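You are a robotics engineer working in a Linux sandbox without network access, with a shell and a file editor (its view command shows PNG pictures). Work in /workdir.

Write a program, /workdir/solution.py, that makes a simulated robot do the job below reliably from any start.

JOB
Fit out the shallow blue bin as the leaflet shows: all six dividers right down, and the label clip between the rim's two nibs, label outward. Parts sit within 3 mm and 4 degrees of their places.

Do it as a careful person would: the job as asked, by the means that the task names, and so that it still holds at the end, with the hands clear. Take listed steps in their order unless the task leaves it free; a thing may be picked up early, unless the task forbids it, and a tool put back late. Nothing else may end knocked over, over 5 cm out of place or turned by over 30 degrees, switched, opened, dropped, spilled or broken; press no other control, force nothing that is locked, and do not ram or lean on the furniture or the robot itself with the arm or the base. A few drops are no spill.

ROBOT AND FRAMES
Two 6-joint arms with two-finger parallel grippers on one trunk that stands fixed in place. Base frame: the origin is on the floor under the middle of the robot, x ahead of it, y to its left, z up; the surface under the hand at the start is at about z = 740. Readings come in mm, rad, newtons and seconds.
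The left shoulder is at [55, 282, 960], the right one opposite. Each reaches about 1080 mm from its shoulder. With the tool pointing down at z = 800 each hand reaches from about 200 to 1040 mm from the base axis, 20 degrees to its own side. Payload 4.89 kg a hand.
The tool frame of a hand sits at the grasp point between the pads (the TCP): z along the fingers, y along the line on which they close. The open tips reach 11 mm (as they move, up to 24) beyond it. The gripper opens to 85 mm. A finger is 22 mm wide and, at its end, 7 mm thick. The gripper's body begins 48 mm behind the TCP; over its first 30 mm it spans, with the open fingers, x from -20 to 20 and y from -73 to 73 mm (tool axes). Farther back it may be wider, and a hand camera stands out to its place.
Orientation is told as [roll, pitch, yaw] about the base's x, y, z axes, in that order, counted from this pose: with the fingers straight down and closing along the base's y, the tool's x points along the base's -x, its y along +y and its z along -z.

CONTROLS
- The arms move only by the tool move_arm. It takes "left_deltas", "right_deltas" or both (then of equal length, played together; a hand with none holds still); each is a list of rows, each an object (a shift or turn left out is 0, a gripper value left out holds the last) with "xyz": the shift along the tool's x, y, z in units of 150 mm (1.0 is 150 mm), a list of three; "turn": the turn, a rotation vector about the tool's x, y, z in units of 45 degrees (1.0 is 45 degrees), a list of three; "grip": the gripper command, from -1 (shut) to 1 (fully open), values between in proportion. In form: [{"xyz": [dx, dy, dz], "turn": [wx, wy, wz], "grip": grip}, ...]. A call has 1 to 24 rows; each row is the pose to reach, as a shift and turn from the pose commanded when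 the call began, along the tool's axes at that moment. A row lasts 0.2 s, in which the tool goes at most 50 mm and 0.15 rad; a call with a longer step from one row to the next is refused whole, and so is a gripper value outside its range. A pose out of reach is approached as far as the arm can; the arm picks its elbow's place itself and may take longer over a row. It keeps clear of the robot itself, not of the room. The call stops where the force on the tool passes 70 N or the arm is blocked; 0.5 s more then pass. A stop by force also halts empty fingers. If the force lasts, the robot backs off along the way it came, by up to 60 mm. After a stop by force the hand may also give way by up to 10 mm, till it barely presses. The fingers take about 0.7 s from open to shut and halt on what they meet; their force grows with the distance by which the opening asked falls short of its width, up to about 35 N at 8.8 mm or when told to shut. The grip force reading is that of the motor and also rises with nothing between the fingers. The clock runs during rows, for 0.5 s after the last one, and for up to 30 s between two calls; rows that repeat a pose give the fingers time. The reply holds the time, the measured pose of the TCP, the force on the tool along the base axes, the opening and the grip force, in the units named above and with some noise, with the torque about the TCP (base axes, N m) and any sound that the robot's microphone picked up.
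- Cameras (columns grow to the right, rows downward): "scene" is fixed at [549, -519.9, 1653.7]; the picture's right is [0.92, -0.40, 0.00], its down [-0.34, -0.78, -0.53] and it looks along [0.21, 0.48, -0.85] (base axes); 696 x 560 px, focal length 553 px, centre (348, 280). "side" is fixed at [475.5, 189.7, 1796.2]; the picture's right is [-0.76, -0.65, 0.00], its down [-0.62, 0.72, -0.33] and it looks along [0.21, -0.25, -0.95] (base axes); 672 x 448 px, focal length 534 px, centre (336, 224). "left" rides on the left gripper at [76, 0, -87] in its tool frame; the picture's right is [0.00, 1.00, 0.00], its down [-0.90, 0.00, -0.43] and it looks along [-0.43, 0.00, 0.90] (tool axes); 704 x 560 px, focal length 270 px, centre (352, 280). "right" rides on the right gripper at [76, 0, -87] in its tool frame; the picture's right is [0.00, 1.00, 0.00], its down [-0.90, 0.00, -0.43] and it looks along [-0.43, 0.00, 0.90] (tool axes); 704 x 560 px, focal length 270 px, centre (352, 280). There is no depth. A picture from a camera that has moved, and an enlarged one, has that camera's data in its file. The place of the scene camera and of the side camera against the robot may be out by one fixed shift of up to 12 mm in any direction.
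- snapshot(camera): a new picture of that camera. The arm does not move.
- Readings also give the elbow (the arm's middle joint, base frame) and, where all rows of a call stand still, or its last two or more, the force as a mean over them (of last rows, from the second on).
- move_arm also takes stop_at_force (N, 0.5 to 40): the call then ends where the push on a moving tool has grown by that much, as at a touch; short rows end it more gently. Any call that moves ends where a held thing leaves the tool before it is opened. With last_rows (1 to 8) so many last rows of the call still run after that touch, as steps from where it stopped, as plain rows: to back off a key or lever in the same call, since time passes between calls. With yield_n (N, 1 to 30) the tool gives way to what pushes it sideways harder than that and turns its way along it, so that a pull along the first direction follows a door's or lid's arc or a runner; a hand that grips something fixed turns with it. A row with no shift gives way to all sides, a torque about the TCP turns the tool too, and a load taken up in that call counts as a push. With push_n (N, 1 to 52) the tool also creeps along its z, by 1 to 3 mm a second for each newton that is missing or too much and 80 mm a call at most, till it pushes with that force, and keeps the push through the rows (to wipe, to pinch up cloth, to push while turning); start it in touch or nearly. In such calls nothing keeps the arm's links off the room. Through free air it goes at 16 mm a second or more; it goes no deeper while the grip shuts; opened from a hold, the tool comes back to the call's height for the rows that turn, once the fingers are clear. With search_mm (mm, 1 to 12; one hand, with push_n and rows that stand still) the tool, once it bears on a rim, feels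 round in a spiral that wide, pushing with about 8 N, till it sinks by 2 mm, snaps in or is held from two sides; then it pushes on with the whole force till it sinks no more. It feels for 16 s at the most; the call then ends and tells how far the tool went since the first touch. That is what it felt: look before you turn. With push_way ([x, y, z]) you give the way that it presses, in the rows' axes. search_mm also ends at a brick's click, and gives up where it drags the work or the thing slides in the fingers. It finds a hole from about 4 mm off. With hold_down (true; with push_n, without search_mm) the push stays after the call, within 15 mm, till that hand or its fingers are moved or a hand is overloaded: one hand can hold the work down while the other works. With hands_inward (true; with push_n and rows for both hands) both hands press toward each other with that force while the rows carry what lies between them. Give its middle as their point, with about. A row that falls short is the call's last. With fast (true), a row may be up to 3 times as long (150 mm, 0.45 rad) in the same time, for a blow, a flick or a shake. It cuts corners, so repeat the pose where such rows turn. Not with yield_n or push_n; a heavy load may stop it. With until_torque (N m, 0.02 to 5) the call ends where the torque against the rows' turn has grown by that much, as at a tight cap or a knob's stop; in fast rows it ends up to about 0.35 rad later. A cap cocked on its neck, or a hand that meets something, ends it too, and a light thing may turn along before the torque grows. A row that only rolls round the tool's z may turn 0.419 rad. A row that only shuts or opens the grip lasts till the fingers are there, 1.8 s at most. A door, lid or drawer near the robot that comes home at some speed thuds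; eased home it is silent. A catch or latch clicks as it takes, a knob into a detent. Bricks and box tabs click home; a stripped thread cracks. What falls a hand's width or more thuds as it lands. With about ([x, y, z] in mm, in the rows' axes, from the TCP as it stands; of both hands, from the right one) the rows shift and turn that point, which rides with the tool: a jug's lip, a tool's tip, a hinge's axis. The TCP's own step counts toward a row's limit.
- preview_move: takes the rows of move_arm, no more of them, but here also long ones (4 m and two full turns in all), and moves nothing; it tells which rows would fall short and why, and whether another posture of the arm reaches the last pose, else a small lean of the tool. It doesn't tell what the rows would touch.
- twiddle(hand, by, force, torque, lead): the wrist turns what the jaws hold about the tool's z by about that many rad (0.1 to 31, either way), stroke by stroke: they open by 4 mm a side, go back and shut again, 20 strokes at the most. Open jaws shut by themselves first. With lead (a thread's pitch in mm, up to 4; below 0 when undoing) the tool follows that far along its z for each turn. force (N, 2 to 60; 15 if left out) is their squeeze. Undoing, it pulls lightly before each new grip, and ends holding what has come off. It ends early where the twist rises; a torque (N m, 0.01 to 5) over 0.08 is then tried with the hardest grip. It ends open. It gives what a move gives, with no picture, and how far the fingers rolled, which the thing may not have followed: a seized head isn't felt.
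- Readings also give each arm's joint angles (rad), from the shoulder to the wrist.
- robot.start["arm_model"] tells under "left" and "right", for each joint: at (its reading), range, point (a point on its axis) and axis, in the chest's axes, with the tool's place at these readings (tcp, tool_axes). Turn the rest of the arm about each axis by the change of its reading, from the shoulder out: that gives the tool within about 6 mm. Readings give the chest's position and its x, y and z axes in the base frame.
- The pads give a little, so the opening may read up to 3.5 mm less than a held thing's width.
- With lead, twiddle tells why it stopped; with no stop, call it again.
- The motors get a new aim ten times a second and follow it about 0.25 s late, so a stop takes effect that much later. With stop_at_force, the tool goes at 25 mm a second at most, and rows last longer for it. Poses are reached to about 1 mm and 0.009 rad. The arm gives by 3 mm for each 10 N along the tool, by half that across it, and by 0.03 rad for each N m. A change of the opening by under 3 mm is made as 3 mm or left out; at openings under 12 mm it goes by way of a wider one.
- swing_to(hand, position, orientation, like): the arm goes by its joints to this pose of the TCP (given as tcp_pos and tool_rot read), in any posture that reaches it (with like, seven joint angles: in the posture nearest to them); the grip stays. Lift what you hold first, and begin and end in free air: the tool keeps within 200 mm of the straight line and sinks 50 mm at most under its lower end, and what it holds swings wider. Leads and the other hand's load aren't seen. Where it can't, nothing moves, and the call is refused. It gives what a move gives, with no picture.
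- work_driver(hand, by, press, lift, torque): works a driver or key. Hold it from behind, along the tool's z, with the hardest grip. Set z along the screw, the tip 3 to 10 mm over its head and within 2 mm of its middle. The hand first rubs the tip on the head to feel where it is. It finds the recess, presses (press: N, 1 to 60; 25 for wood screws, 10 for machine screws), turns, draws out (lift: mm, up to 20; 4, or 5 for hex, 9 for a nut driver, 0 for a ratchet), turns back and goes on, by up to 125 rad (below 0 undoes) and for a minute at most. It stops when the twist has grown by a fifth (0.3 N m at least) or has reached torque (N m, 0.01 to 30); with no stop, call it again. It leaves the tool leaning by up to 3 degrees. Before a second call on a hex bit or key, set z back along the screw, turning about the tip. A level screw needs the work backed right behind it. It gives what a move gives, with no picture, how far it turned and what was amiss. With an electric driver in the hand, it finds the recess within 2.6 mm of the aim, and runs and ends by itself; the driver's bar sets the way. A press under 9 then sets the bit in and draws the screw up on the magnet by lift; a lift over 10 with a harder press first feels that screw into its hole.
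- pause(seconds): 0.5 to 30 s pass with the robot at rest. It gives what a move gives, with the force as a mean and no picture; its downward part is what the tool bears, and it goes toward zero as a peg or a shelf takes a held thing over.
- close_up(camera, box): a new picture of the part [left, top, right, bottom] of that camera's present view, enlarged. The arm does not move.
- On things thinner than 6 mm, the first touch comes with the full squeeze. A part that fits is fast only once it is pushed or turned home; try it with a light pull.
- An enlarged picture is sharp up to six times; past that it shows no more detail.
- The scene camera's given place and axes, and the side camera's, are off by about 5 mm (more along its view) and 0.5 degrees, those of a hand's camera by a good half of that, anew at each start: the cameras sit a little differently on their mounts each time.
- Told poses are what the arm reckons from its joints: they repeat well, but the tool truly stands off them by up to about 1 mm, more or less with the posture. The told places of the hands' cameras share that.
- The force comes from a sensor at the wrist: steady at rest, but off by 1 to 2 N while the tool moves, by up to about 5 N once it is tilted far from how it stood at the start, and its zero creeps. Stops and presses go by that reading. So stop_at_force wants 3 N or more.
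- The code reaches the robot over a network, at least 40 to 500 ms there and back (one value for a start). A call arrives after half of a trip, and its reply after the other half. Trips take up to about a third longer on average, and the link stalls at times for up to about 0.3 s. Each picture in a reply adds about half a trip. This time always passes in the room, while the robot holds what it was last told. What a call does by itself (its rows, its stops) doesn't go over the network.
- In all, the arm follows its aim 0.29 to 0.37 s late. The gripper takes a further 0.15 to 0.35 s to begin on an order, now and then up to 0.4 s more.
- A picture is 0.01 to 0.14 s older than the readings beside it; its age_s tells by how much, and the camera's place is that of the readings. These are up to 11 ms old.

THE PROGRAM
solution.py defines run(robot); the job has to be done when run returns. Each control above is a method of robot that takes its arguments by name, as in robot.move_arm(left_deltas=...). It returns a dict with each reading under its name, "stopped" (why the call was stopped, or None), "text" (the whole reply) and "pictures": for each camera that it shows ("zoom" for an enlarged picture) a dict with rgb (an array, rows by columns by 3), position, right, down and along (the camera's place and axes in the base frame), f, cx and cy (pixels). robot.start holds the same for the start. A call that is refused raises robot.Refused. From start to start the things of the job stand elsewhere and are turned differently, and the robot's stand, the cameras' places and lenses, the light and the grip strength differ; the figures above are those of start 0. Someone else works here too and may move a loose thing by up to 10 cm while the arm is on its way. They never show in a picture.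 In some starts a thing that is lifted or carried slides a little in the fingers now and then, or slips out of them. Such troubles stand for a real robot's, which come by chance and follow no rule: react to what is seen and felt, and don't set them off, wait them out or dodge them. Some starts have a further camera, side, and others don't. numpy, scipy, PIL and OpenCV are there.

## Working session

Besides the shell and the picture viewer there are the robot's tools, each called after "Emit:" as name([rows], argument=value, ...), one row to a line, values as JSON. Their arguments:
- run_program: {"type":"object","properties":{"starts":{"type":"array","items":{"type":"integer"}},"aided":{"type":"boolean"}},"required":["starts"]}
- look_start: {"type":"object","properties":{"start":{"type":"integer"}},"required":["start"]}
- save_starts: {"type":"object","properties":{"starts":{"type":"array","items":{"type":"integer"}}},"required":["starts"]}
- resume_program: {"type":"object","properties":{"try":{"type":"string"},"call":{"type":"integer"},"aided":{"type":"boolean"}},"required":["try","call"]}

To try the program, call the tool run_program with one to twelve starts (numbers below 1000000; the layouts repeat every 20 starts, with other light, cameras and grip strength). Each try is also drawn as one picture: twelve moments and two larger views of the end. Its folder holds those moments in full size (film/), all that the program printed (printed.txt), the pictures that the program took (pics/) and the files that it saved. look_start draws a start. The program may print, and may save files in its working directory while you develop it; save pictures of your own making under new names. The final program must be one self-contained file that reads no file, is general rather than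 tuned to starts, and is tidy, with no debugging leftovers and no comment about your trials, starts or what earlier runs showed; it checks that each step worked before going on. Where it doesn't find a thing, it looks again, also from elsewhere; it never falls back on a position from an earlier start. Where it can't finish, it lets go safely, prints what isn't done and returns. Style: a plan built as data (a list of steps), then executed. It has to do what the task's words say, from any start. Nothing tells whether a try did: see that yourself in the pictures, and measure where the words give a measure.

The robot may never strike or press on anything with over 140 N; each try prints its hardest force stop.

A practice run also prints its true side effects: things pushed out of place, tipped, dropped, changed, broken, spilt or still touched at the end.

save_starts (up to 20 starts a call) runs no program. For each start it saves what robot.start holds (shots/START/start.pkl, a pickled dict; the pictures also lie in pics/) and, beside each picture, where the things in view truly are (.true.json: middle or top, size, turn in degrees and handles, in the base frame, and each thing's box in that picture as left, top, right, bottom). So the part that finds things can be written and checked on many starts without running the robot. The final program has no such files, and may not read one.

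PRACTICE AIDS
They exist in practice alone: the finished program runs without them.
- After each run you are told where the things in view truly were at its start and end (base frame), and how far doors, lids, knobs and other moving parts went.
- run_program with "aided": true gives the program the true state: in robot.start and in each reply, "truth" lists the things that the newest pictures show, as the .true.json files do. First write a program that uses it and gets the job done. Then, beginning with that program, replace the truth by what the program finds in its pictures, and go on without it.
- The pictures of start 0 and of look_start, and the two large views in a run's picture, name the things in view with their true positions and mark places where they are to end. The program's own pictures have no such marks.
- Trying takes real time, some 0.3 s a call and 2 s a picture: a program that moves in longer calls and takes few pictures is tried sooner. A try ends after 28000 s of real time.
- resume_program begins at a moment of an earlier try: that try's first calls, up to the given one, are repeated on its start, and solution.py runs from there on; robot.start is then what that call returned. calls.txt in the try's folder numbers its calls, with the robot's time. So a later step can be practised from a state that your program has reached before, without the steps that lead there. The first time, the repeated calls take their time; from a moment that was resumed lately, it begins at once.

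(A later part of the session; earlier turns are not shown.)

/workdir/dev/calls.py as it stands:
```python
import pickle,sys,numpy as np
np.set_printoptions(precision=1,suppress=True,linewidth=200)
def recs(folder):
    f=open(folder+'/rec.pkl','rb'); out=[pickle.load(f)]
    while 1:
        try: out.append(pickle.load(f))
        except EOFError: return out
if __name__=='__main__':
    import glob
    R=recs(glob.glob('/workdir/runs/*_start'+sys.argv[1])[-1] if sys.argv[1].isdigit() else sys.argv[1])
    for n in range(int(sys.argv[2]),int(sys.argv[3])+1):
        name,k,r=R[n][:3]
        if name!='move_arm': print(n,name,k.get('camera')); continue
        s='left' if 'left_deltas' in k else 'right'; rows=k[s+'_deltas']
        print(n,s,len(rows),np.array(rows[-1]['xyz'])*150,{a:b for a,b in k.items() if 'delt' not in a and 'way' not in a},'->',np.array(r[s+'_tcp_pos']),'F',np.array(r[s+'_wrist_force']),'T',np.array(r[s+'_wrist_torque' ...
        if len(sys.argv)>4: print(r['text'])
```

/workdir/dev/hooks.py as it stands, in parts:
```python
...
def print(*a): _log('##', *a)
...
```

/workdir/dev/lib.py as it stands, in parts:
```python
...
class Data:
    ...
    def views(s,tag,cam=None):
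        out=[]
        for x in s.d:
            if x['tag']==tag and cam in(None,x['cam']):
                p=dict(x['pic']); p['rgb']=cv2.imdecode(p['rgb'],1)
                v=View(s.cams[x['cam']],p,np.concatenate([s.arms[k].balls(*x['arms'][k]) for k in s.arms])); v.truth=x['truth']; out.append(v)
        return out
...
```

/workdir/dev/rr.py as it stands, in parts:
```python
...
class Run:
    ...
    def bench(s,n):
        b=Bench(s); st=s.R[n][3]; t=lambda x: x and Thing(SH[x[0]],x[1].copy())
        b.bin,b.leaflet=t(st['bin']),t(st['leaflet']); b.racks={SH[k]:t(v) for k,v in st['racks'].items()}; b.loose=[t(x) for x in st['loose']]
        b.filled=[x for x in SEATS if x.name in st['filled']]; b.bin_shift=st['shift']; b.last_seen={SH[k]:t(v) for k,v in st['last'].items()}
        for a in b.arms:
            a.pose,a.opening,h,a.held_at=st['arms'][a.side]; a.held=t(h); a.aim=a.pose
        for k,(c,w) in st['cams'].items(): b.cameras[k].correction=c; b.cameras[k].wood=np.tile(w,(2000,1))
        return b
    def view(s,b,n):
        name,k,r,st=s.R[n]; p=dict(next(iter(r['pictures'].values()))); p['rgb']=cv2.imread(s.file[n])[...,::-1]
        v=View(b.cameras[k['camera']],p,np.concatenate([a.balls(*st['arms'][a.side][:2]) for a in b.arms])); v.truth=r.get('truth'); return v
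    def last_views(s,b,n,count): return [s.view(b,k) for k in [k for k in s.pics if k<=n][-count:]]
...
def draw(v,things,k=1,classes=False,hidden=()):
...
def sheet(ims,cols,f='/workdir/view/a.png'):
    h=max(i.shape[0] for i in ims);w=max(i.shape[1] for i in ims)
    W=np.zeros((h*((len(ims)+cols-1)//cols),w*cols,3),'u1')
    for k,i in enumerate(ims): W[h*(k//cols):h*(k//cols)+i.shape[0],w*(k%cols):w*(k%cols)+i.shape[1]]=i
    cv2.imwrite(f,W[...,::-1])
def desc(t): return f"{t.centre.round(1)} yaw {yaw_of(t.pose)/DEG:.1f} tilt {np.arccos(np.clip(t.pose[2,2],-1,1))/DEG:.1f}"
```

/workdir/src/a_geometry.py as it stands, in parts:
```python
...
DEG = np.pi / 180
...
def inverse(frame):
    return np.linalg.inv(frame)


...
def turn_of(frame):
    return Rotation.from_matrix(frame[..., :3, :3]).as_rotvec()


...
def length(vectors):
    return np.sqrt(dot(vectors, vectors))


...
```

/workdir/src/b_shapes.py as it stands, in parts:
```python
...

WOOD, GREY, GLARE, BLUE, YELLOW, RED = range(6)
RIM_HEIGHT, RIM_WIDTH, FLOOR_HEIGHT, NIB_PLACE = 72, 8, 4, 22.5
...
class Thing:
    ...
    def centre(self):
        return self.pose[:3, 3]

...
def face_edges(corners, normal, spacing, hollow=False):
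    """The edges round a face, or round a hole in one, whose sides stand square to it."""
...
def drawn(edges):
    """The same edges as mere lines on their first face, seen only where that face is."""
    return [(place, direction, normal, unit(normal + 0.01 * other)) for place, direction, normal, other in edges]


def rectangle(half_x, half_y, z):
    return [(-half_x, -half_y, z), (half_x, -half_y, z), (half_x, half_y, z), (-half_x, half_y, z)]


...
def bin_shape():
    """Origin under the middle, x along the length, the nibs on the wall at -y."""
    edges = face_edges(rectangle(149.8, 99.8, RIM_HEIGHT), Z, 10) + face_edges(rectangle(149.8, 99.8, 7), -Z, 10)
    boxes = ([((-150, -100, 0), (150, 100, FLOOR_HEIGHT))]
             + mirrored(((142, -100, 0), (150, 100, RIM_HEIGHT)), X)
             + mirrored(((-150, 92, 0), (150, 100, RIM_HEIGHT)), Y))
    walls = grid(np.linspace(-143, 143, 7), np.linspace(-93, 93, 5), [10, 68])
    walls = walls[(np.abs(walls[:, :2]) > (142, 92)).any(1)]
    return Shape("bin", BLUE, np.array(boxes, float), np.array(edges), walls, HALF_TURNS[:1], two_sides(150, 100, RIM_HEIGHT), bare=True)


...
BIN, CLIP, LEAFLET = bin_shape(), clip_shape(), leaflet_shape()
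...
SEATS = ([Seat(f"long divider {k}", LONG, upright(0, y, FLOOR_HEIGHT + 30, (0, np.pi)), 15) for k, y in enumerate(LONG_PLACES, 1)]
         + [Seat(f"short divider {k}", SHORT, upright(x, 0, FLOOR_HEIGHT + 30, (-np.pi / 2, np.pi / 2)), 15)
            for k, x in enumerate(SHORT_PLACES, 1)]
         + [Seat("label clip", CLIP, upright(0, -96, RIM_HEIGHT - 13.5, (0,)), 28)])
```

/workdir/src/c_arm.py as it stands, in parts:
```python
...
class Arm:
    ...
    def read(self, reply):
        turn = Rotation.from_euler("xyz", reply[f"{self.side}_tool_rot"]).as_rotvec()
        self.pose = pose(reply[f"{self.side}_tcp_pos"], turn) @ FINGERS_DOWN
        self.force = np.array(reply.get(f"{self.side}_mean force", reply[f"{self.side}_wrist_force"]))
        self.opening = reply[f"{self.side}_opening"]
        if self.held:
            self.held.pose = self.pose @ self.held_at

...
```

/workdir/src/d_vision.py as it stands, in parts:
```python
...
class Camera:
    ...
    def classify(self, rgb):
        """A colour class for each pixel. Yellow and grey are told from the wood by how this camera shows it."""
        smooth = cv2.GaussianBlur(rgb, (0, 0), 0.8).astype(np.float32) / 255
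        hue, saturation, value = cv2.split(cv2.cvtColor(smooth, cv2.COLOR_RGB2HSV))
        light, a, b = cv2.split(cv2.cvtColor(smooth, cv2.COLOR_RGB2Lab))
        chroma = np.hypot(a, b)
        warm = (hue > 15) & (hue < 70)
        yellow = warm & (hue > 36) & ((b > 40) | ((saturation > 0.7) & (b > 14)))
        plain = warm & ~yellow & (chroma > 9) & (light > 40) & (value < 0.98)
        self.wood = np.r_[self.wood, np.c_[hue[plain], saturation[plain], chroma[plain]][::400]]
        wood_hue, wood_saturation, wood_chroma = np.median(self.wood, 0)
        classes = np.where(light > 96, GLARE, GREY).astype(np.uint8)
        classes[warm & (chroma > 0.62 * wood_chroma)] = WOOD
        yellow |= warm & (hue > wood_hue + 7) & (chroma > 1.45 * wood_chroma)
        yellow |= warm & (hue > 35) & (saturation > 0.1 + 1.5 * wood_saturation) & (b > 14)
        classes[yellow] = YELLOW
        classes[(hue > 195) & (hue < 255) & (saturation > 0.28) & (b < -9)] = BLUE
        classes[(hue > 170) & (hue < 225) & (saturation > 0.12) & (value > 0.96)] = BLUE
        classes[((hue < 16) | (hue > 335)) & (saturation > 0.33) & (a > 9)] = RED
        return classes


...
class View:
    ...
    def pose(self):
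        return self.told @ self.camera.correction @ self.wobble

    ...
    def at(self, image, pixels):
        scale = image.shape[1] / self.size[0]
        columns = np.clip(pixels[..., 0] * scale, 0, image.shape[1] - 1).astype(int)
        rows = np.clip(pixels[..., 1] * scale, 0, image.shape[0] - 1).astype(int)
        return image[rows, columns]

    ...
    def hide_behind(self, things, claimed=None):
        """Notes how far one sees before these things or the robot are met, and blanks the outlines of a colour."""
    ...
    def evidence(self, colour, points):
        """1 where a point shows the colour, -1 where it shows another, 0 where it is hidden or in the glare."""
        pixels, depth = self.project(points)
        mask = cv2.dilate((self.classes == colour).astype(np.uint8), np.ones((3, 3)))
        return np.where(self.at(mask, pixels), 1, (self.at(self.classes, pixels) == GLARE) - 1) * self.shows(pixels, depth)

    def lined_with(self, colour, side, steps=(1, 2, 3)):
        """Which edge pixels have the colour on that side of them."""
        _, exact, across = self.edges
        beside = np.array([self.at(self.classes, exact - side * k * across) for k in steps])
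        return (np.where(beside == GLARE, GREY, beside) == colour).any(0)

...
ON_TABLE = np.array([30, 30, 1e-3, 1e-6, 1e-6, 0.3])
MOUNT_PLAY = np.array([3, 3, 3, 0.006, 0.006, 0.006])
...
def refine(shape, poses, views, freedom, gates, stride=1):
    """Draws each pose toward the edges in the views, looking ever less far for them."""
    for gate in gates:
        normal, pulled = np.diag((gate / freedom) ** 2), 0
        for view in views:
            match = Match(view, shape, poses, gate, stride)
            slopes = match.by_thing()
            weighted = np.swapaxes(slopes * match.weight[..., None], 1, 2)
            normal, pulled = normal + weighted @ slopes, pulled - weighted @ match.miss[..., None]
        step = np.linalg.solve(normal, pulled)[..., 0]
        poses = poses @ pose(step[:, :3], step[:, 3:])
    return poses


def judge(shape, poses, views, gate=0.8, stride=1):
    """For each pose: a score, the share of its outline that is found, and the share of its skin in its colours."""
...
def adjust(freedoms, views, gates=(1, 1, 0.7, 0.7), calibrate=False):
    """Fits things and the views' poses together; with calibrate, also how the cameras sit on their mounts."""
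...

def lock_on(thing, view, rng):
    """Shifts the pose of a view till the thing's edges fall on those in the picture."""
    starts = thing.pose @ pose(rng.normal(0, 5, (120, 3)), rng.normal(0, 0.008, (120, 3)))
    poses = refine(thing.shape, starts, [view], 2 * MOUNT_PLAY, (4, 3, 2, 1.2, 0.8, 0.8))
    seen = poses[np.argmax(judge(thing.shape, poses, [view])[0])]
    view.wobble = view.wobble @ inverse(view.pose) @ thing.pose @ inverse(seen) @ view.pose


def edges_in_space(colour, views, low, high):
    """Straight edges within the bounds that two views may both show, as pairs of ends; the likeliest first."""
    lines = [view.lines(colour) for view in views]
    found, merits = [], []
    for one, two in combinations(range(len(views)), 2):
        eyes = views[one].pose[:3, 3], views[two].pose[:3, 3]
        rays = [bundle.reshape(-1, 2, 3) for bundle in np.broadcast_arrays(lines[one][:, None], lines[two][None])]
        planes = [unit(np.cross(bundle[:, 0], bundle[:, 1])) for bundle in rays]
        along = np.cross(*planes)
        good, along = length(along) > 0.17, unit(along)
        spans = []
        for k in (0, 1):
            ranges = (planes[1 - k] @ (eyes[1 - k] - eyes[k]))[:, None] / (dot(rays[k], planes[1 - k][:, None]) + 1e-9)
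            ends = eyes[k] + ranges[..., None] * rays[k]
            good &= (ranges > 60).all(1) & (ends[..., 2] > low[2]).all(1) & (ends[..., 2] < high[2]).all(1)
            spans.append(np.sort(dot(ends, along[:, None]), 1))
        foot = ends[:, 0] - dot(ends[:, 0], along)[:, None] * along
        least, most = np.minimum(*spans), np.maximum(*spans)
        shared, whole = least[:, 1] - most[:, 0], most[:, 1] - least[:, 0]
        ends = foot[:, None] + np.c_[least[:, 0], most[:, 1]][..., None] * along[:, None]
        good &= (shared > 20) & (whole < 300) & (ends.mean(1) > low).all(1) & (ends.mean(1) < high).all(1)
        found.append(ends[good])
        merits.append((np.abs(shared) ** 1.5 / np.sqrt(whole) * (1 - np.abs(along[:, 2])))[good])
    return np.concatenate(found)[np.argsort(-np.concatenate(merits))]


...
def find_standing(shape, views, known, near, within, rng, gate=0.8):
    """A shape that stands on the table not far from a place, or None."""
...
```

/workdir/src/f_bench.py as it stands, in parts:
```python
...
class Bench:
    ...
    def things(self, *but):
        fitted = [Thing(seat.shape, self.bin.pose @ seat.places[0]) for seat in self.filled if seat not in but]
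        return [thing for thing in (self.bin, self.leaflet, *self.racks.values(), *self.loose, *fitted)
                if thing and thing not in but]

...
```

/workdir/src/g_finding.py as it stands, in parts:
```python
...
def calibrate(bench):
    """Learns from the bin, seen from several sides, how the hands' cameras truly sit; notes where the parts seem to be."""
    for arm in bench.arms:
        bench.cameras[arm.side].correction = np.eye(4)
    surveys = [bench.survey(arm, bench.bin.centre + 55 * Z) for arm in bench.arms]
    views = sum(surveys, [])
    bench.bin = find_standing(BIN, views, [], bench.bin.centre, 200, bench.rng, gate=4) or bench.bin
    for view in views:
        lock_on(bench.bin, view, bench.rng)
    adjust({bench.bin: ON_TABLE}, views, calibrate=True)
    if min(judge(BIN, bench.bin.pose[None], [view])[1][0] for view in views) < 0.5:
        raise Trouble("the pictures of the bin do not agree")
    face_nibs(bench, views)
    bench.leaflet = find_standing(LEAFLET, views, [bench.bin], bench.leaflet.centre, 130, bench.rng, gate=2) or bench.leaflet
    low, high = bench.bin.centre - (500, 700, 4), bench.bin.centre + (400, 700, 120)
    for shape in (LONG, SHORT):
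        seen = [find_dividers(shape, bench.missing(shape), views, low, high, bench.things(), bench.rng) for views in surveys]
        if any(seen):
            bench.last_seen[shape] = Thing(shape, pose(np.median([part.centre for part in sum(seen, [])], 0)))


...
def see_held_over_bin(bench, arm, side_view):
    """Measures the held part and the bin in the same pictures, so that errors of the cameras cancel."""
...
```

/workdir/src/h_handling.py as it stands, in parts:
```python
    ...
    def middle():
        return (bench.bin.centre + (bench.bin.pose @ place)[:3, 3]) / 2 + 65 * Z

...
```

View /workdir/view/a.png

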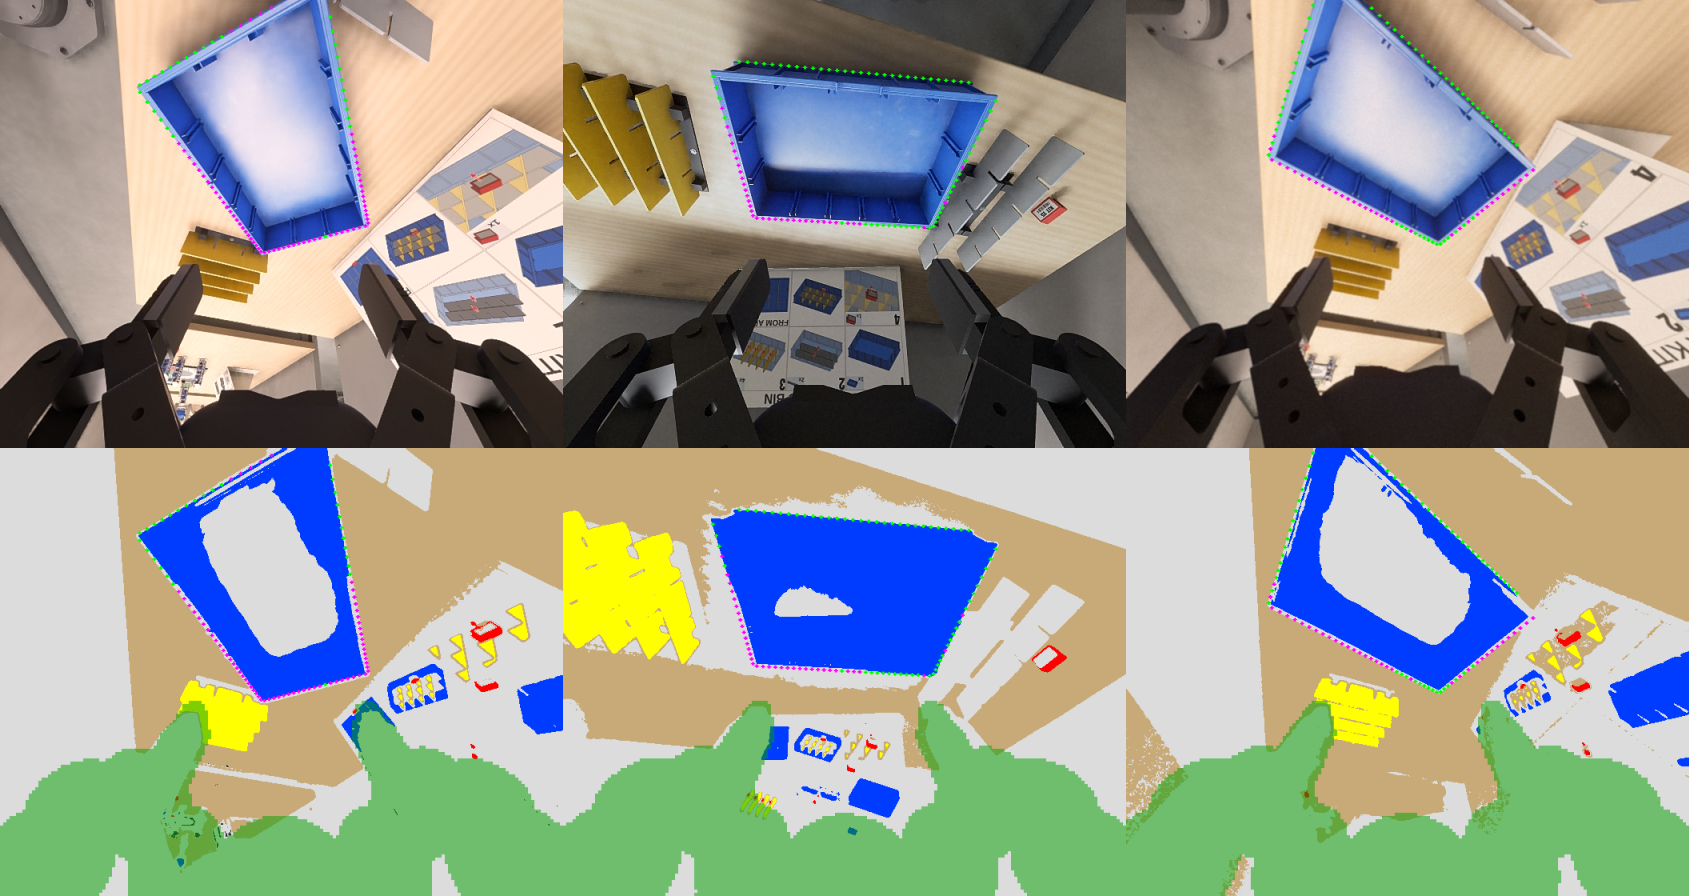

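```bash
cd /workdir/dev; cat > u3.py <<'E'
from rr import *
ims=[]
for n,j,(x,y) in((42,2,(320,290)),(45,1,(250,255)),(40,2,(400,285))):
    R=Run(n); b=R.bench(R.pics[len(R.start['pictures'])+5]); ks=R.pics[len(R.start['pictures']):][:6]; v=R.view(b,ks[j])
    im=cv2.resize(v.rgb[y-30:y+30,x-30:x+30],None,fx=8,fy=8,interpolation=0)
    w,e,a=v.edges
    ok=np.any([v.lined_with(BLUE,s)&~v.lined_with(BLUE,-s,(3,4)) for s in(1,-1)],0)
    for p,o in zip(e,ok): cv2.circle(im,tuple(((p-(x-30,y-30))*8).astype(int).tolist()),2,(0,255,0) if o else (255,0,0),-1)
    ims.append(im)
    print(v.rgb[y+2:y+30:2,x+15].tolist())
sheet(ims,3)
E
python u3.py
```

```text
[[21, 37, 107], [22, 38, 111], [23, 39, 115], [24, 41, 118], [25, 43, 122], [25, 44, 126], [28, 47, 132], [29, 48, 135], [30, 49, 138], [34, 51, 140], [37, 57, 134], [184, 205, 250], [195, 198, 218], [255, 232, 215]]
[[16, 32, 111], [18, 34, 115], [23, 40, 120], [26, 42, 123], [26, 44, 127], [32, 50, 133], [30, 46, 124], [220, 232, 255], [216, 225, 239], [200, 197, 190], [206, 202, 192], [207, 203, 193], [197, 189, 177], [204, 196, 181]]
[[214, 204, 203], [239, 213, 189], [237, 209, 178], [238, 210, 179], [240, 216, 185], [237, 210, 180], [238, 211, 178], [237, 210, 178], [236, 208, 177], [238, 213, 181], [241, 214, 184], [240, 215, 184], [236, 209, 177], [238, 212, 180]]
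```

View /workdir/view/a.png

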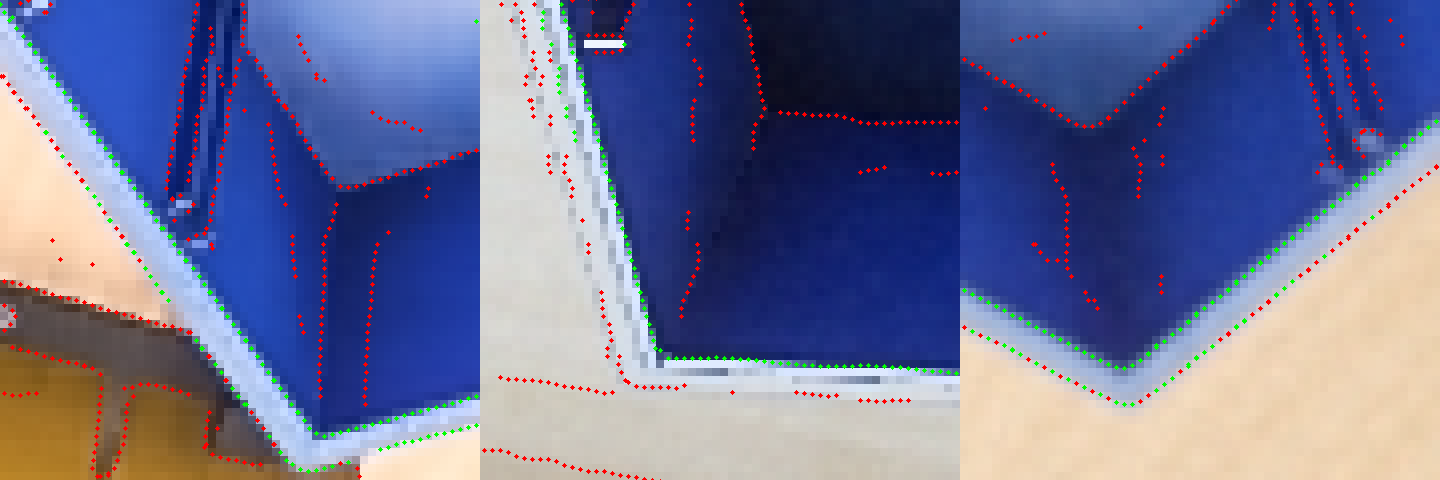

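```bash
cd /workdir && python - <<'E'
p='/workdir/src/b_shapes.py'; s=open(p).read()
s=s.replace("WOOD, GREY, GLARE, BLUE, YELLOW, RED = range(6)","WOOD, GREY, GLARE, BLUE, YELLOW, RED = 1, 2, 4, 8, 16, 32  # a pixel may pass for several")
s=s.replace('''    edges = face_edges(rectangle(149.8, 99.8, RIM_HEIGHT), Z, 10) + face_edges(rectangle(149.8, 99.8, 7), -Z, 10)
''','''    outer, inner = ([(place, direction, wall, top) for place, direction, top, wall in face_edges(corners, Z, 10, hollow)]
                    for corners, hollow in ((rectangle(149.8, 99.8, RIM_HEIGHT), False), (rectangle(142, 92, RIM_HEIGHT), True)))
    edges = outer + drawn(inner) + face_edges(rectangle(149.8, 99.8, 7), -Z, 10)
''')
open(p,'w').write(s)
p='/workdir/src/d_vision.py'; s=open(p).read()
s=s.replace("classes = np.where(light > 96, GLARE, GREY).astype(np.uint8)","classes = (GREY + GLARE * (light > 96) + BLUE * ((b < -5) & (light > 60))).astype(np.uint8)")
s=s.replace("mask = cv2.dilate((self.classes == colour).astype(np.uint8), np.ones((3, 3)))","mask = cv2.dilate(self.classes & colour, np.ones((3, 3)))")
s=s.replace("(self.at(self.classes, pixels) == GLARE) - 1)","(self.at(self.classes, pixels) & GLARE > 0) - 1)")
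s=s.replace("return (np.where(beside == GLARE, GREY, beside) == colour).any(0)","return (beside & colour).any(0)")
open(p,'w').write(s)
E
cd dev; cat > u1.py <<'E'
from rr import *
IM=[]
for n in sys.argv[1:]:
  R=Run(n)
  for a in range(4):
    ks=R.pics[len(R.start['pictures'])+6*a:][:6]
    if R.R[ks[0]][3]['last']: break
    b=R.bench(R.pics[len(R.start['pictures'])]); views=[R.view(b,k) for k in ks]
    tr=[t for t in views[0].truth if 'bin' in t['name']][0]
    b.bin = find_standing(BIN, views, [], b.bin.centre, 200, b.rng, gate=4) or b.bin
    adjust({b.bin:ON_TABLE},views,(10,7,5,3,2,1.5,1,0.7,0.7),calibrate=True)
    q=np.array([judge(BIN,b.bin.pose[None],[v])[1][0] for v in views])
    print(n,q,b.bin.centre[:2]-tr['centre'][:2],*[np.r_[b.cameras[k].correction[:3,3],turn_of(b.cameras[k].correction)/DEG].round(1) for k in('left','right')],max(length(v.wobble[:3,3]) for v in views).round(1))
E
python u1.py 41 43 44 46 47 49 50 42 45 40
```

```text
41 [0.8 0.9 0.9 1.  0.8 1. ] [-0.1  0.1] [ 1.   0.6  0.7  0.1  0.1 -0.1] [ 1.8 -0.2 -6.7 -0.1 -0.1 -0.1] 0.3
43 [1.  0.8 1.  0.8 0.9 1. ] [ 0.1 -0.7] [-1.8 -1.  -3.7 -0.1 -0.1 -0.2] [ 2.3 -0.2 -7.   0.  -0.1  0.1] 0.5
44 [0.9 1.  1.  0.7 0.7 0.8] [1.  0.1] [-1.   0.  -1.4 -0.4 -0.  -0.1] [-2.  -0.2  4.5  0.1 -0.   0.3] 0.3
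46 [0.8 0.7 1.  0.9 0.9 0.8] [-0.9 -0.6] [-0.4  0.1 -2.2  0.   0.2  0.1] [ 4.2  1.   0.4  0.2  0.1 -0.1] 0.3
47 [1.  1.  1.  0.9 1.  1. ] [ 1.7 -0.8] [-1.9 -0.8 -0.3  0.1 -0.1 -0.3] [ 1.  -0.9 -0.5 -0.  -0.2  0.1] 0.4
49 [1.  1.  0.9 0.8 1.  1. ] [ 0.8 -1.1] [-0.9  1.  -5.1  0.2 -0.1  0. ] [ 1.7  2.5  3.4  0.1 -0.1 -0.1] 0.4
50 [1.  1.  0.8 1.  1.  1. ] [-0.7  0.6] [ 1.2  2.6 -6.3  0.1  0.2  0. ] [-1.3  2.1  1.1  0.2 -0.1 -0.2] 0.3
42 [1.  1.  0.9 1.  1.  1. ] [ 0.9 -0.3] [ 0.7 -1.5  4.8  0.3 -0.1 -0.1] [-1.1  3.1  4.3  0.  -0.2 -0.2] 0.5
42 [1.  1.  0.9 1.  1.  1. ] [ 0.8 -0.2] [ 1.7 -1.1  5.1  0.4 -0.3 -0.2] [-0.8  2.7  4.1 -0.  -0.1 -0.2] 0.5
42 [1.  1.  0.9 1.  1.  1. ] [ 0.7 -0.3] [ 0.6 -1.2  5.1  0.4 -0.1 -0.1] [-0.9  2.5  4.2 -0.  -0.2 -0.2] 0.5
45 [1.  0.8 0.9 1.  0.7 0.9] [ 1.  -1.2] [-2.   1.7  6.4 -0.  -0.2  0.1] [-2.3  0.8 -2.5  0.2  0.1  0.1] 0.6
45 [1.  0.8 0.8 1.  0.7 0.9] [ 1. -1.] [-1.9  2.1  6.4  0.  -0.1  0.1] [-2.3  1.2 -2.6  0.3  0.1  0.1] 0.6
45 [1.  0.8 0.9 0.7 0.9 1. ] [ 1.2 -1.1] [-2.2  1.8  6.4 -0.  -0.1  0.1] [-3.   1.  -2.3  0.2  0.2  0.2] 0.5
40 [1.  0.9 1.  1.  0.9 1. ] [1.4 0.1] [ 1.1  1.1 -1.7  0.   0.   0. ] [-1.1  1.5  0.1  0.3  0.1  0.1] 0.3
40 [1.  0.8 1.  1.  0.8 1. ] [1.4 0.1] [ 1.2  0.9 -2.2 -0.   0.   0. ] [-0.9  1.6  0.2  0.3  0.1  0.1] 0.5
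40 [1.  0.9 1.  0.9 0.7 1. ] [1.3 0.2] [ 1.4  1.2 -1.8  0.  -0.   0. ] [-0.9  1.5 -0.1  0.3  0.1  0.1] 0.4
40 [1.  0.9 0.8 0.9 0.7 1. ] [1.4 0.4] [ 1.1  1.7 -1.6  0.1  0.   0. ] [-1.1  1.8  0.1  0.3  0.1  0.1] 0.4
```

```bash
cd /workdir && python - <<'E'
p='/workdir/src/g_finding.py'; s=open(p).read()
s=s.replace('''    for view in views:
        lock_on(bench.bin, view, bench.rng)
    adjust({bench.bin: ON_TABLE}, views, calibrate=True)''','''    adjust({bench.bin: ON_TABLE}, views, (10, 7, 5, 3, 2, 1.5, 1, 0.7, 0.7), calibrate=True)''').replace("for view in views) < 0.5:","for view in views) < 0.4:")
open(p,'w').write(s)
p='/workdir/src/d_vision.py'; s=open(p).read()
a=s.index('def lock_on'); b=s.index('def edges_in_space'); s=s[:a]+s[b:]
open(p,'w').write(s)
E
sed -i 's/^PAL=.*/PAL=np.zeros((64,3),"u1"); PAL[[1,2,6,8,10,14,16,32]]=[[200,170,120],[220,220,220],[50,50,50],[0,60,255],[130,190,255],[0,120,120],[255,255,0],[255,0,0]]/' dev/rr.py
cat > dev/lg.sh <<'E'
#!/bin/bash
d=$(ls -d /workdir/runs/*_start$1 | tail -1)
awk -v a=$2 -v b=$3 '$1>=a && $1<=b' $d/log.txt | sed 's/see_held_over_bin ->/S/;s/  */ /g;s/ 740. \] /] /;s/ t0.0 wob/ w/;s/ divider//g' | cut -c1-${W:-170}
E
chmod +x dev/lg.sh; dev/lg.sh 45 112 215; dev/lg.sh 43 165 200
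```

```text
113 take_hold -> opening 2.9 off [-0.5 0. 0.5] F [-0.3 0.6 0.9]
114 insert (left, long 2, [ 0. 30.7 34. ] y0.0 t0.0)
118 S [-0.7 0. 38.8] p0.2 r0.1 rel [ 0.4 30.7 125. ] y0.3 t0.5 bin [751.9 23.2] y-81.3 w [0.6 1. ] F [-0. 0.3 0. ] 0.91/1.00 0.83/0.85
121 S [-0.4 0.1 39.9] p-0.5 r0.1 rel [ 0.7 30.6 110.2] y-0.2 t0.8 bin [751.7 23.4] y-81.2 w [0.7 0.6] F [ 1. 0.2 -0.8] 0.92/0.98 0.67/0.67
126 S [-0.6 0.2 38.7] p0.2 r-0.2 rel [-0.4 30.7 87.6] y0.0 t1.0 bin [751.7 23.1] y-81.3 w [0.7 0.5] F [ 0.6 0.3 -0.5] 0.93/1.00 0.64/0.65
127 ## fit long 2: the long did not go down into its place
127 insert (left, long 2, [ 0. 30.7 34. ] y0.0 t0.0)
131 S [-0.8 0. 38.7] p0.2 r0.1 rel [ -0.1 30.4 131.9] y-0.1 t0.3 bin [751.7 23.1] y-81.2 w [0.5 1.2] F [0.4 0.1 0.1] 0.90/1.00 0.90/1.00
136 S [-0.9 -0. 38.7] p0.4 r0.2 rel [ 0.5 31.1 86.9] y-0.0 t0.3 bin [751.9 23.2] y-81.3 w [0.7 0.4] F [0.8 0.9 0.2] 0.92/1.00 0.66/0.71
137 > left [782.1 28.6 813.3] F [0.6 0.7 0.8] the force on the tool change
138 > left [782.4 28.6 813.2] F [-0.4 1. 14.6] push 
139 release (left)
141 slide_bin -> False of 0 shift [0. 0. 0.] y0.0 t0.0
141 pick (short[ 811.1 -226.8 774.1] y179.8 t0.3, right, G([ 0. 0. 32.2] z[-0.0, 0.0, -1.0] w3 o23 c0.02))
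144 still_there -> True
146 take_hold -> opening 2.9 off [0.3 0.8 0.3] F [ 0.6 1. -0.4]
147 insert (right, short 1, [-85.2 0. 34. ] y-90.0 t0.0)
152 S [-0.3 -0.1 26.6] p0.8 r-0.3 rel [-84.1 -1.2 136.8] y-89.9 t1.1 bin [752.8 24.4] y-81.3 w [1. 1.4] F [ 0.2 0.1 -1.1] 0.84/0.95 0.84/1.00
156 S [-0.1 -0.1 26.8] p0.8 r-0.2 rel [-84.5 -0.3 111.3] y-90.0 t0.3 bin [752.8 24.4] y-81.3 w [0.7 1.1] F [ 0.9 -0.2 -0.2] 0.90/0.95 0.68/0.68
161 S [-1.7 -0.3 27.8] p0.5 r-0.1 rel [-84.8 0.8 86.3] y-90.0 t0.4 bin [752.8 24.3] y-81.3 w [0.2 1.2] F [ 0.1 1.1 -0.5] 0.91/0.96 0.56/0.55
162 > right [740. 108.9 806.1] F [-0.6 -1. 1. ] the force on the tool change
163 > right [739.4 108.9 805.8] F [-1.8 -1.9 14.8] push 
165 ## fit short 1: the short did not go down into its place
165 insert (right, short 1, [-85.2 0. 34. ] y-90.0 t0.0)
169 S [ 0.2 -0.1 26.2] p1.1 r-0.2 rel [-86.1 -1.4 133.3] y-89.8 t0.6 bin [752.8 23.8] y-81.4 w [1.1 1.4] F [ 0.2 -0.4 -0.7] 0.84/0.94 0.75/0.91
173 S [ 0.2 -0.2 28.2] p0.5 r-0.1 rel [-85.2 0.3 85.2] y-90.3 t0.5 bin [752.5 24.2] y-81.3 w [0.6 1.1] F [ 0.7 -0.3 -0.1] 0.88/0.94 0.59/0.57
174 > right [740.7 108.5 805.7] F [0.7 0.3 0. ] the force on the tool change
175 > right [740.8 108.8 805.6] F [-2.9 -1.6 15.3] push 
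177 ## fit short 1: the short did not go down into its place
177 insert (right, short 1, [-85.2 0. 34. ] y-90.0 t0.0)
181 S [ 0.3 -0.2 27.6] p0.4 r-0.2 rel [-85.4 -0.3 132. ] y-90.2 t0.5 bin [752.9 23.8] y-81.5 w [0.8 1.3] F [ 0.5 0.2 -0.7] 0.85/0.95 0.65/0.88
185 S [-3.8 -0.4 27.7] p0.8 r0.1 rel [-85.4 4.3 87.3] y-89.8 t0.6 bin [752.8 23.8] y-81.4 w [0.6 1.3] F [-0.4 0.4 -0.9] 0.89/0.98 0.52/0.61
186 ## fit short 1: the short did not go down into its place
186 insert (right, short 1, [-85.2 0. 34. ] y-90.0 t0.0)
190 S [ 0.2 -0.2 26.8] p1.2 r-0.3 rel [-85.9 -3.9 132.6] y-89.9 t0.5 bin [753. 23.6] y-81.5 w [1. 1.7] F [ 0.7 0.2 -0.9] 0.85/0.98 0.80/1.00
194 S [ 0.5 -0.2 26.8] p1.2 r-0.3 rel [-85.1 0.1 111.5] y-89.9 t0.2 bin [752.9 23.4] y-81.5 w [0.6 1.3] F [ 0.5 -0.1 -0.5] 0.86/0.98 0.66/0.70
199 S [ 0.2 -0.4 28.6] p0.2 r-0.0 rel [-85.2 -0.7 84.8] y-90.4 t0.9 bin [753.2 23.3] y-81.6 w [0.4 1.2] F [ 0.3 0.1 -0.6] 0.89/0.98 0.59/0.55
200 > right [740.6 107.8 805.8] F [ 0.7 -0.3 1. ] the force on the tool change
201 > right [740.8 108. 805.7] F [-2.9 -2.7 16.1] push 
203 ## fit short 1: the short did not go down into its place
203 insert (right, short 1, [-85.2 0. 34. ] y-90.0 t0.0)
207 S [ 0.3 0. 26.6] p1.2 r-0.4 rel [-85.7 0.5 133.5] y-89.3 t1.0 bin [752.9 22.5] y-81.8 w [1.2 1.4] F [ 0.8 0.3 -0.3] 0.84/0.97 0.81/1.00
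212 S [-4. -0.4 28.7] p0.2 r-0.1 rel [-84.7 4.3 84.7] y-90.2 t1.2 bin [753.2 22.7] y-81.8 w [0.6 0.9] F [0.4 0.5 0.3] 0.89/0.98 0.57/0.62
213 ## fit short 1: the short did not go down into its place
213 insert (right, short 1, [-85.2 0. 34. ] y-90.0 t0.0)
167 still_there -> True
169 take_hold -> opening 2.7 off [-0.5 -0. -1. ] F [-0.1 0.8 1. ]
170 insert (right, short 4, [85.2 0. 34. ] y90.0 t0.0)
174 S [-3.8 0.4 27.9] p19.9 r0.1 rel [ 85.3 1.7 136.9] y90.0 t0.4 bin [819.3 23.1] y-13.1 w [0.8 1.8] F [ 0.5 0.2 -0.5] 0.82/0.91 0.87/1.00
178 S [-4.2 0.3 28.1] p19.9 r0.0 rel [ 85.4 -0.7 110.4] y90.0 t0.3 bin [819.3 23.] y-13.1 w [0.8 1.8] F [ 0.3 0.7 -0.3] 0.76/0.92 0.92/1.00
183 find_standing -> bin[816.4 24.7] y-13.5 t0.0 0.69/0.90 0.70/0.90
183 S [-3.9 0.3 28.5] p20.1 r0.1 rel [88.9 0.4 87.4] y90.0 t0.2 bin [815.8 24.2] y-13.1 w [0.4 2.5] F [ 0.3 0.9 -0.4] 0.79/0.96
184 ## fit short 4: the short did not go down into its place
184 insert (right, short 4, [85.2 0. 34. ] y90.0 t0.0)
188 S [-4.4 0.3 27.7] p19.9 r0.1 rel [ 81.8 -0.6 132.1] y90.0 t0.3 bin [819.2 23.] y-13.1 w [0.8 1.7] F [ 0.7 0.5 -0.7] 0.81/0.93 0.88/1.00
192 S [-4.4 0.3 28. ] p20.0 r0.1 rel [ 85.9 0.6 110.7] y90.0 t0.2 bin [819.2 22.8] y-13.1 w [0.9 1.8] F [ 0.8 -0.1 -0.1] 0.75/0.95 0.90/1.00
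197 S [-5.9 -0. 30. ] p20.9 r-0.1 rel [86.4 -0.9 85. ] y89.8 t1.1 bin [817.5 23.3] y-13.1 w [1.1 1.1] F [ 1.2 -0.1 0.1] 0.79/0.93 0.86/1.00
198 ## fit short 4: the short did not go down into its place
198 insert (right, short 4, [85.2 0. 34. ] y90.0 t0.0)
```

```bash
cd /workdir/dev; cat > u4.py <<'E'
from rr import *
R=Run(sys.argv[1]); ims=[]
for n in map(int,sys.argv[2:]):
    b=R.bench(n); views=R.last_views(b,n,2); arm=b.holder
    b.photograph=lambda *a: views[1]
    print('before',arm.held_at[:3,3])
    see_held_over_bin(b,arm,views[0]); print('after',arm.held_at[:3,3],desc(b.bin),[(t['centre'],t['yaw']) for t in views[1].truth if length(np.subtract(t['centre'],arm.held.centre))<20 or 'bin' in t['name']],arm.held.centre)
    ims+=[draw(v,[b.bin,arm.held],1,hidden=b.things(b.bin)) for v in views]
sheet(ims,2)
E
python u4.py 45 152 161
```

```text
before [ 0.  -0.  32.2]
after [ 0.2 -0.1 26.8] [752.4  24.6 740. ] yaw -81.3 tilt 0.0 [([751.0, 25.0, 778.0], -81.0), ([738.0, 108.0, 871.0], 9.0)] [738.5 107.3 876.6]
before [-0.1 -0.1 26.8]
after [-1.1 -0.3 27.3] [752.5  24.4 740. ] yaw -81.3 tilt 0.0 [([751.0, 24.0, 778.0], -81.0), ([739.0, 108.0, 822.0], 9.0)] [740.2 108.2 826.9]
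```

View /workdir/view/a.png

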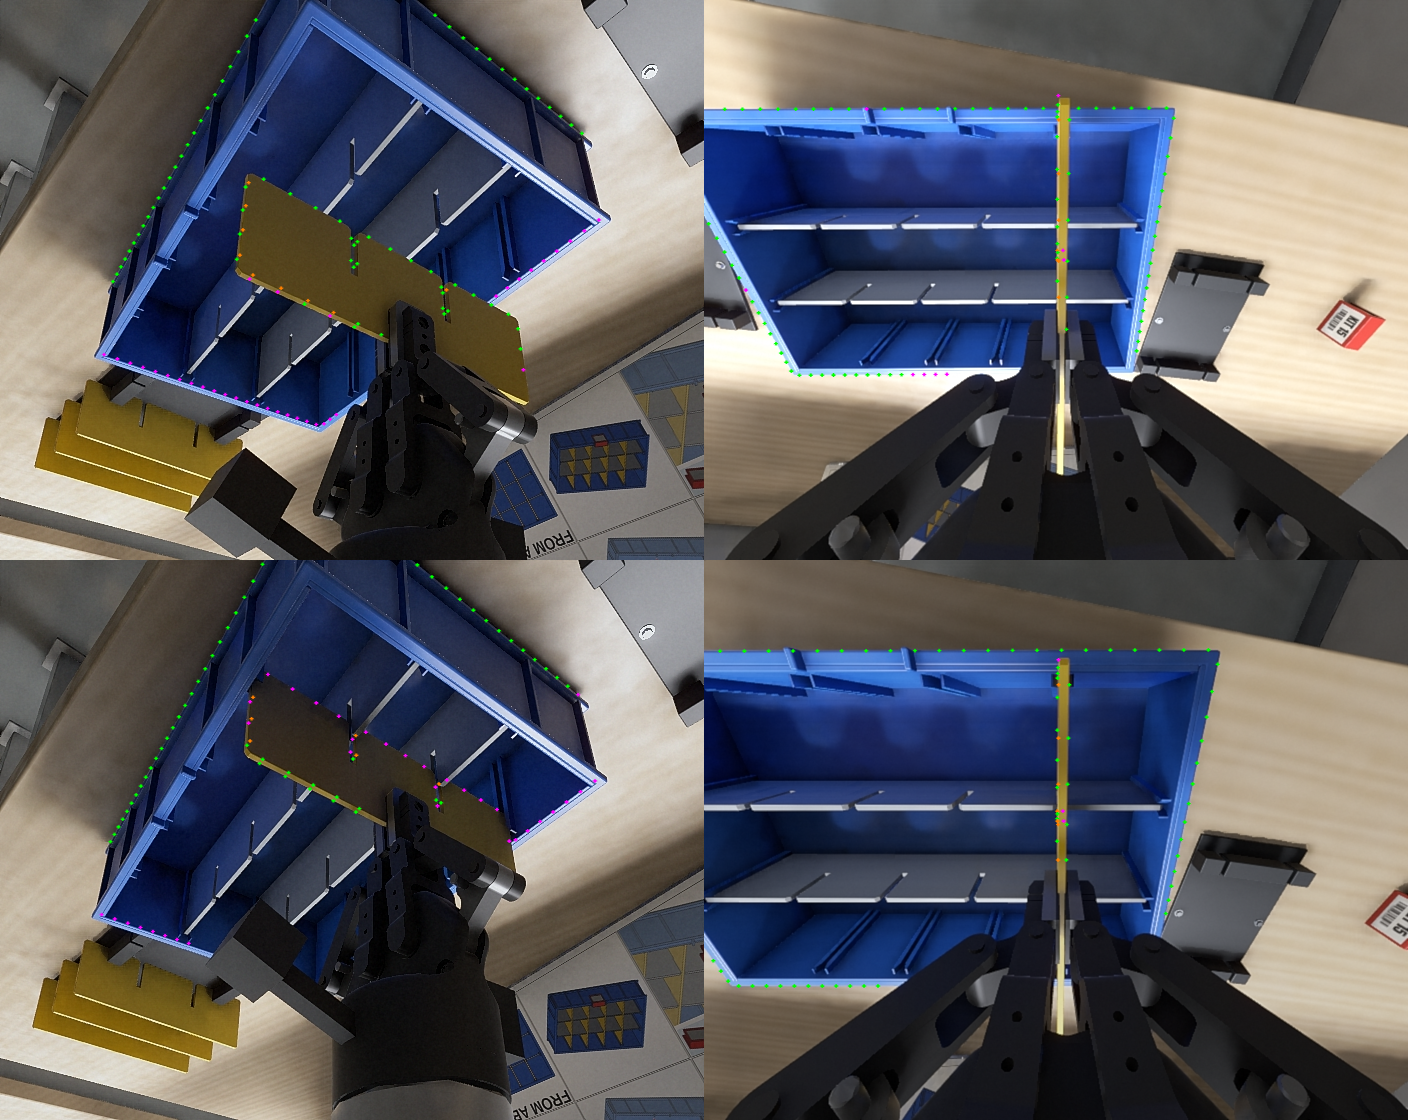

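```bash
cd /workdir/dev; cat > u5.py <<'E'
from rr import *
R=Run(sys.argv[1])
def lock_on(thing, view, rng):
    starts = thing.pose @ pose(rng.normal(0, 4, (200, 3)), rng.normal(0, 0.008, (200, 3)))
    poses = refine(thing.shape, starts, [view], 10 * MOUNT_PLAY, (4, 3, 2, 1.2, 0.8, 0.8,.5,.5))
    s=judge(thing.shape, poses, [view],.4); k=np.argmax(s[0]); seen = poses[k]
    view.wobble = view.wobble @ inverse(view.pose) @ thing.pose @ inverse(seen) @ view.pose
    return s[1][k]
for k in R.pics:
    if int(sys.argv[2])<=k<=int(sys.argv[3]) and R.R[k][1]['camera']==sys.argv[4]:
        b=R.bench(max(k+1,60)); v=R.view(b,k); tr=[t for t in v.truth if 'bin' in t['name']]
        if not tr: continue
        b.bin.pose[:2,3]=tr[0]['centre'][:2]; v.hide_behind(b.things(b.bin,*SEATS)+[a.held for a in b.arms if a.held])
        q0=judge(BIN,b.bin.pose[None],[v],.4)[1][0]; q=lock_on(b.bin,v,b.rng); c=v.camera.correction@v.wobble
        print(k,R.R[k][0],'%.2f %.2f'%(q0,q),c[:3,3].round(1),(turn_of(c)/DEG).round(2),v.told[:3,3].round(0),v.told[:3,2].round(2),round(v.focus),v.middle.round(0))
print(v.camera.correction[:3,3],turn_of(v.camera.correction)/DEG)
E
python u5.py 45 5 20 left; python u5.py 45 145 200 left
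```

```text
7 snapshot 0.02 0.96 [-0.8  2.1  6.7] [-0.1 -0.2  0.1] [ 716. -129. 1078.] [ 0.1  0.7 -0.7] 270 [352. 280.]
9 snapshot 0.31 0.75 [-0.   0.1  5.2] [-0.2 -0.3  0.1] [ 602.  -16. 1078.] [ 0.7  0.2 -0.7] 270 [352. 280.]
11 snapshot 0.00 0.92 [-2.4  1.1  6.2] [ 0.  -0.1  0.2] [ 691.  156. 1079.] [ 0.3 -0.6 -0.7] 270 [352. 280.]
[-2.5  5.2 -1.8] [-0.3  0.1  0.3]
151 close_up 0.17 0.95 [-1.1  0.6  6. ] [ 0.  -0.2  0.1] [ 535.  282. 1095.] [ 0.6 -0.6 -0.5] 648 [348. 457.]
155 close_up 0.20 0.96 [-0.4  2.   6.5] [ 0.2 -0.3 -0. ] [ 535.  282. 1095.] [ 0.6 -0.6 -0.5] 648 [345. 457.]
160 close_up 0.14 0.95 [-1.5  1.9  6.5] [ 0.2 -0.2 -0.1] [ 535.  282. 1095.] [ 0.6 -0.6 -0.5] 648 [345. 457.]
168 close_up 0.12 0.94 [-2.   0.3  6.4] [-0.1 -0.1  0.1] [ 526.  274. 1095.] [ 0.7 -0.6 -0.4] 646 [354. 462.]
172 close_up 0.15 0.95 [-0.7  1.7  6.9] [ 0.1 -0.3  0. ] [ 526.  274. 1095.] [ 0.7 -0.6 -0.4] 647 [355. 461.]
180 close_up 0.17 0.92 [-2.6  0.7  6.6] [ 0.  -0.1 -0.1] [ 576.  317. 1095.] [ 0.5 -0.7 -0.4] 647 [351. 462.]
184 close_up 0.23 0.92 [0.1 2.2 7.3] [ 0.2 -0.4 -0.2] [ 576.  317. 1095.] [ 0.5 -0.7 -0.4] 647 [350. 462.]
189 close_up 0.17 0.97 [-1.3  0.8  6. ] [ 0.  -0.2 -0. ] [ 543.  289. 1096.] [ 0.6 -0.7 -0.4] 648 [350. 461.]
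193 close_up 0.21 0.95 [-0.4  2.   6.4] [ 0.2 -0.3 -0. ] [ 543.  289. 1095.] [ 0.6 -0.7 -0.4] 648 [350. 461.]
198 close_up 0.28 0.92 [-0.1  2.7  7.2] [ 0.2 -0.3 -0.2] [ 543.  289. 1095.] [ 0.6 -0.7 -0.5] 648 [350. 461.]
[-2.5  5.2 -1.8] [-0.3  0.1  0.3]
```

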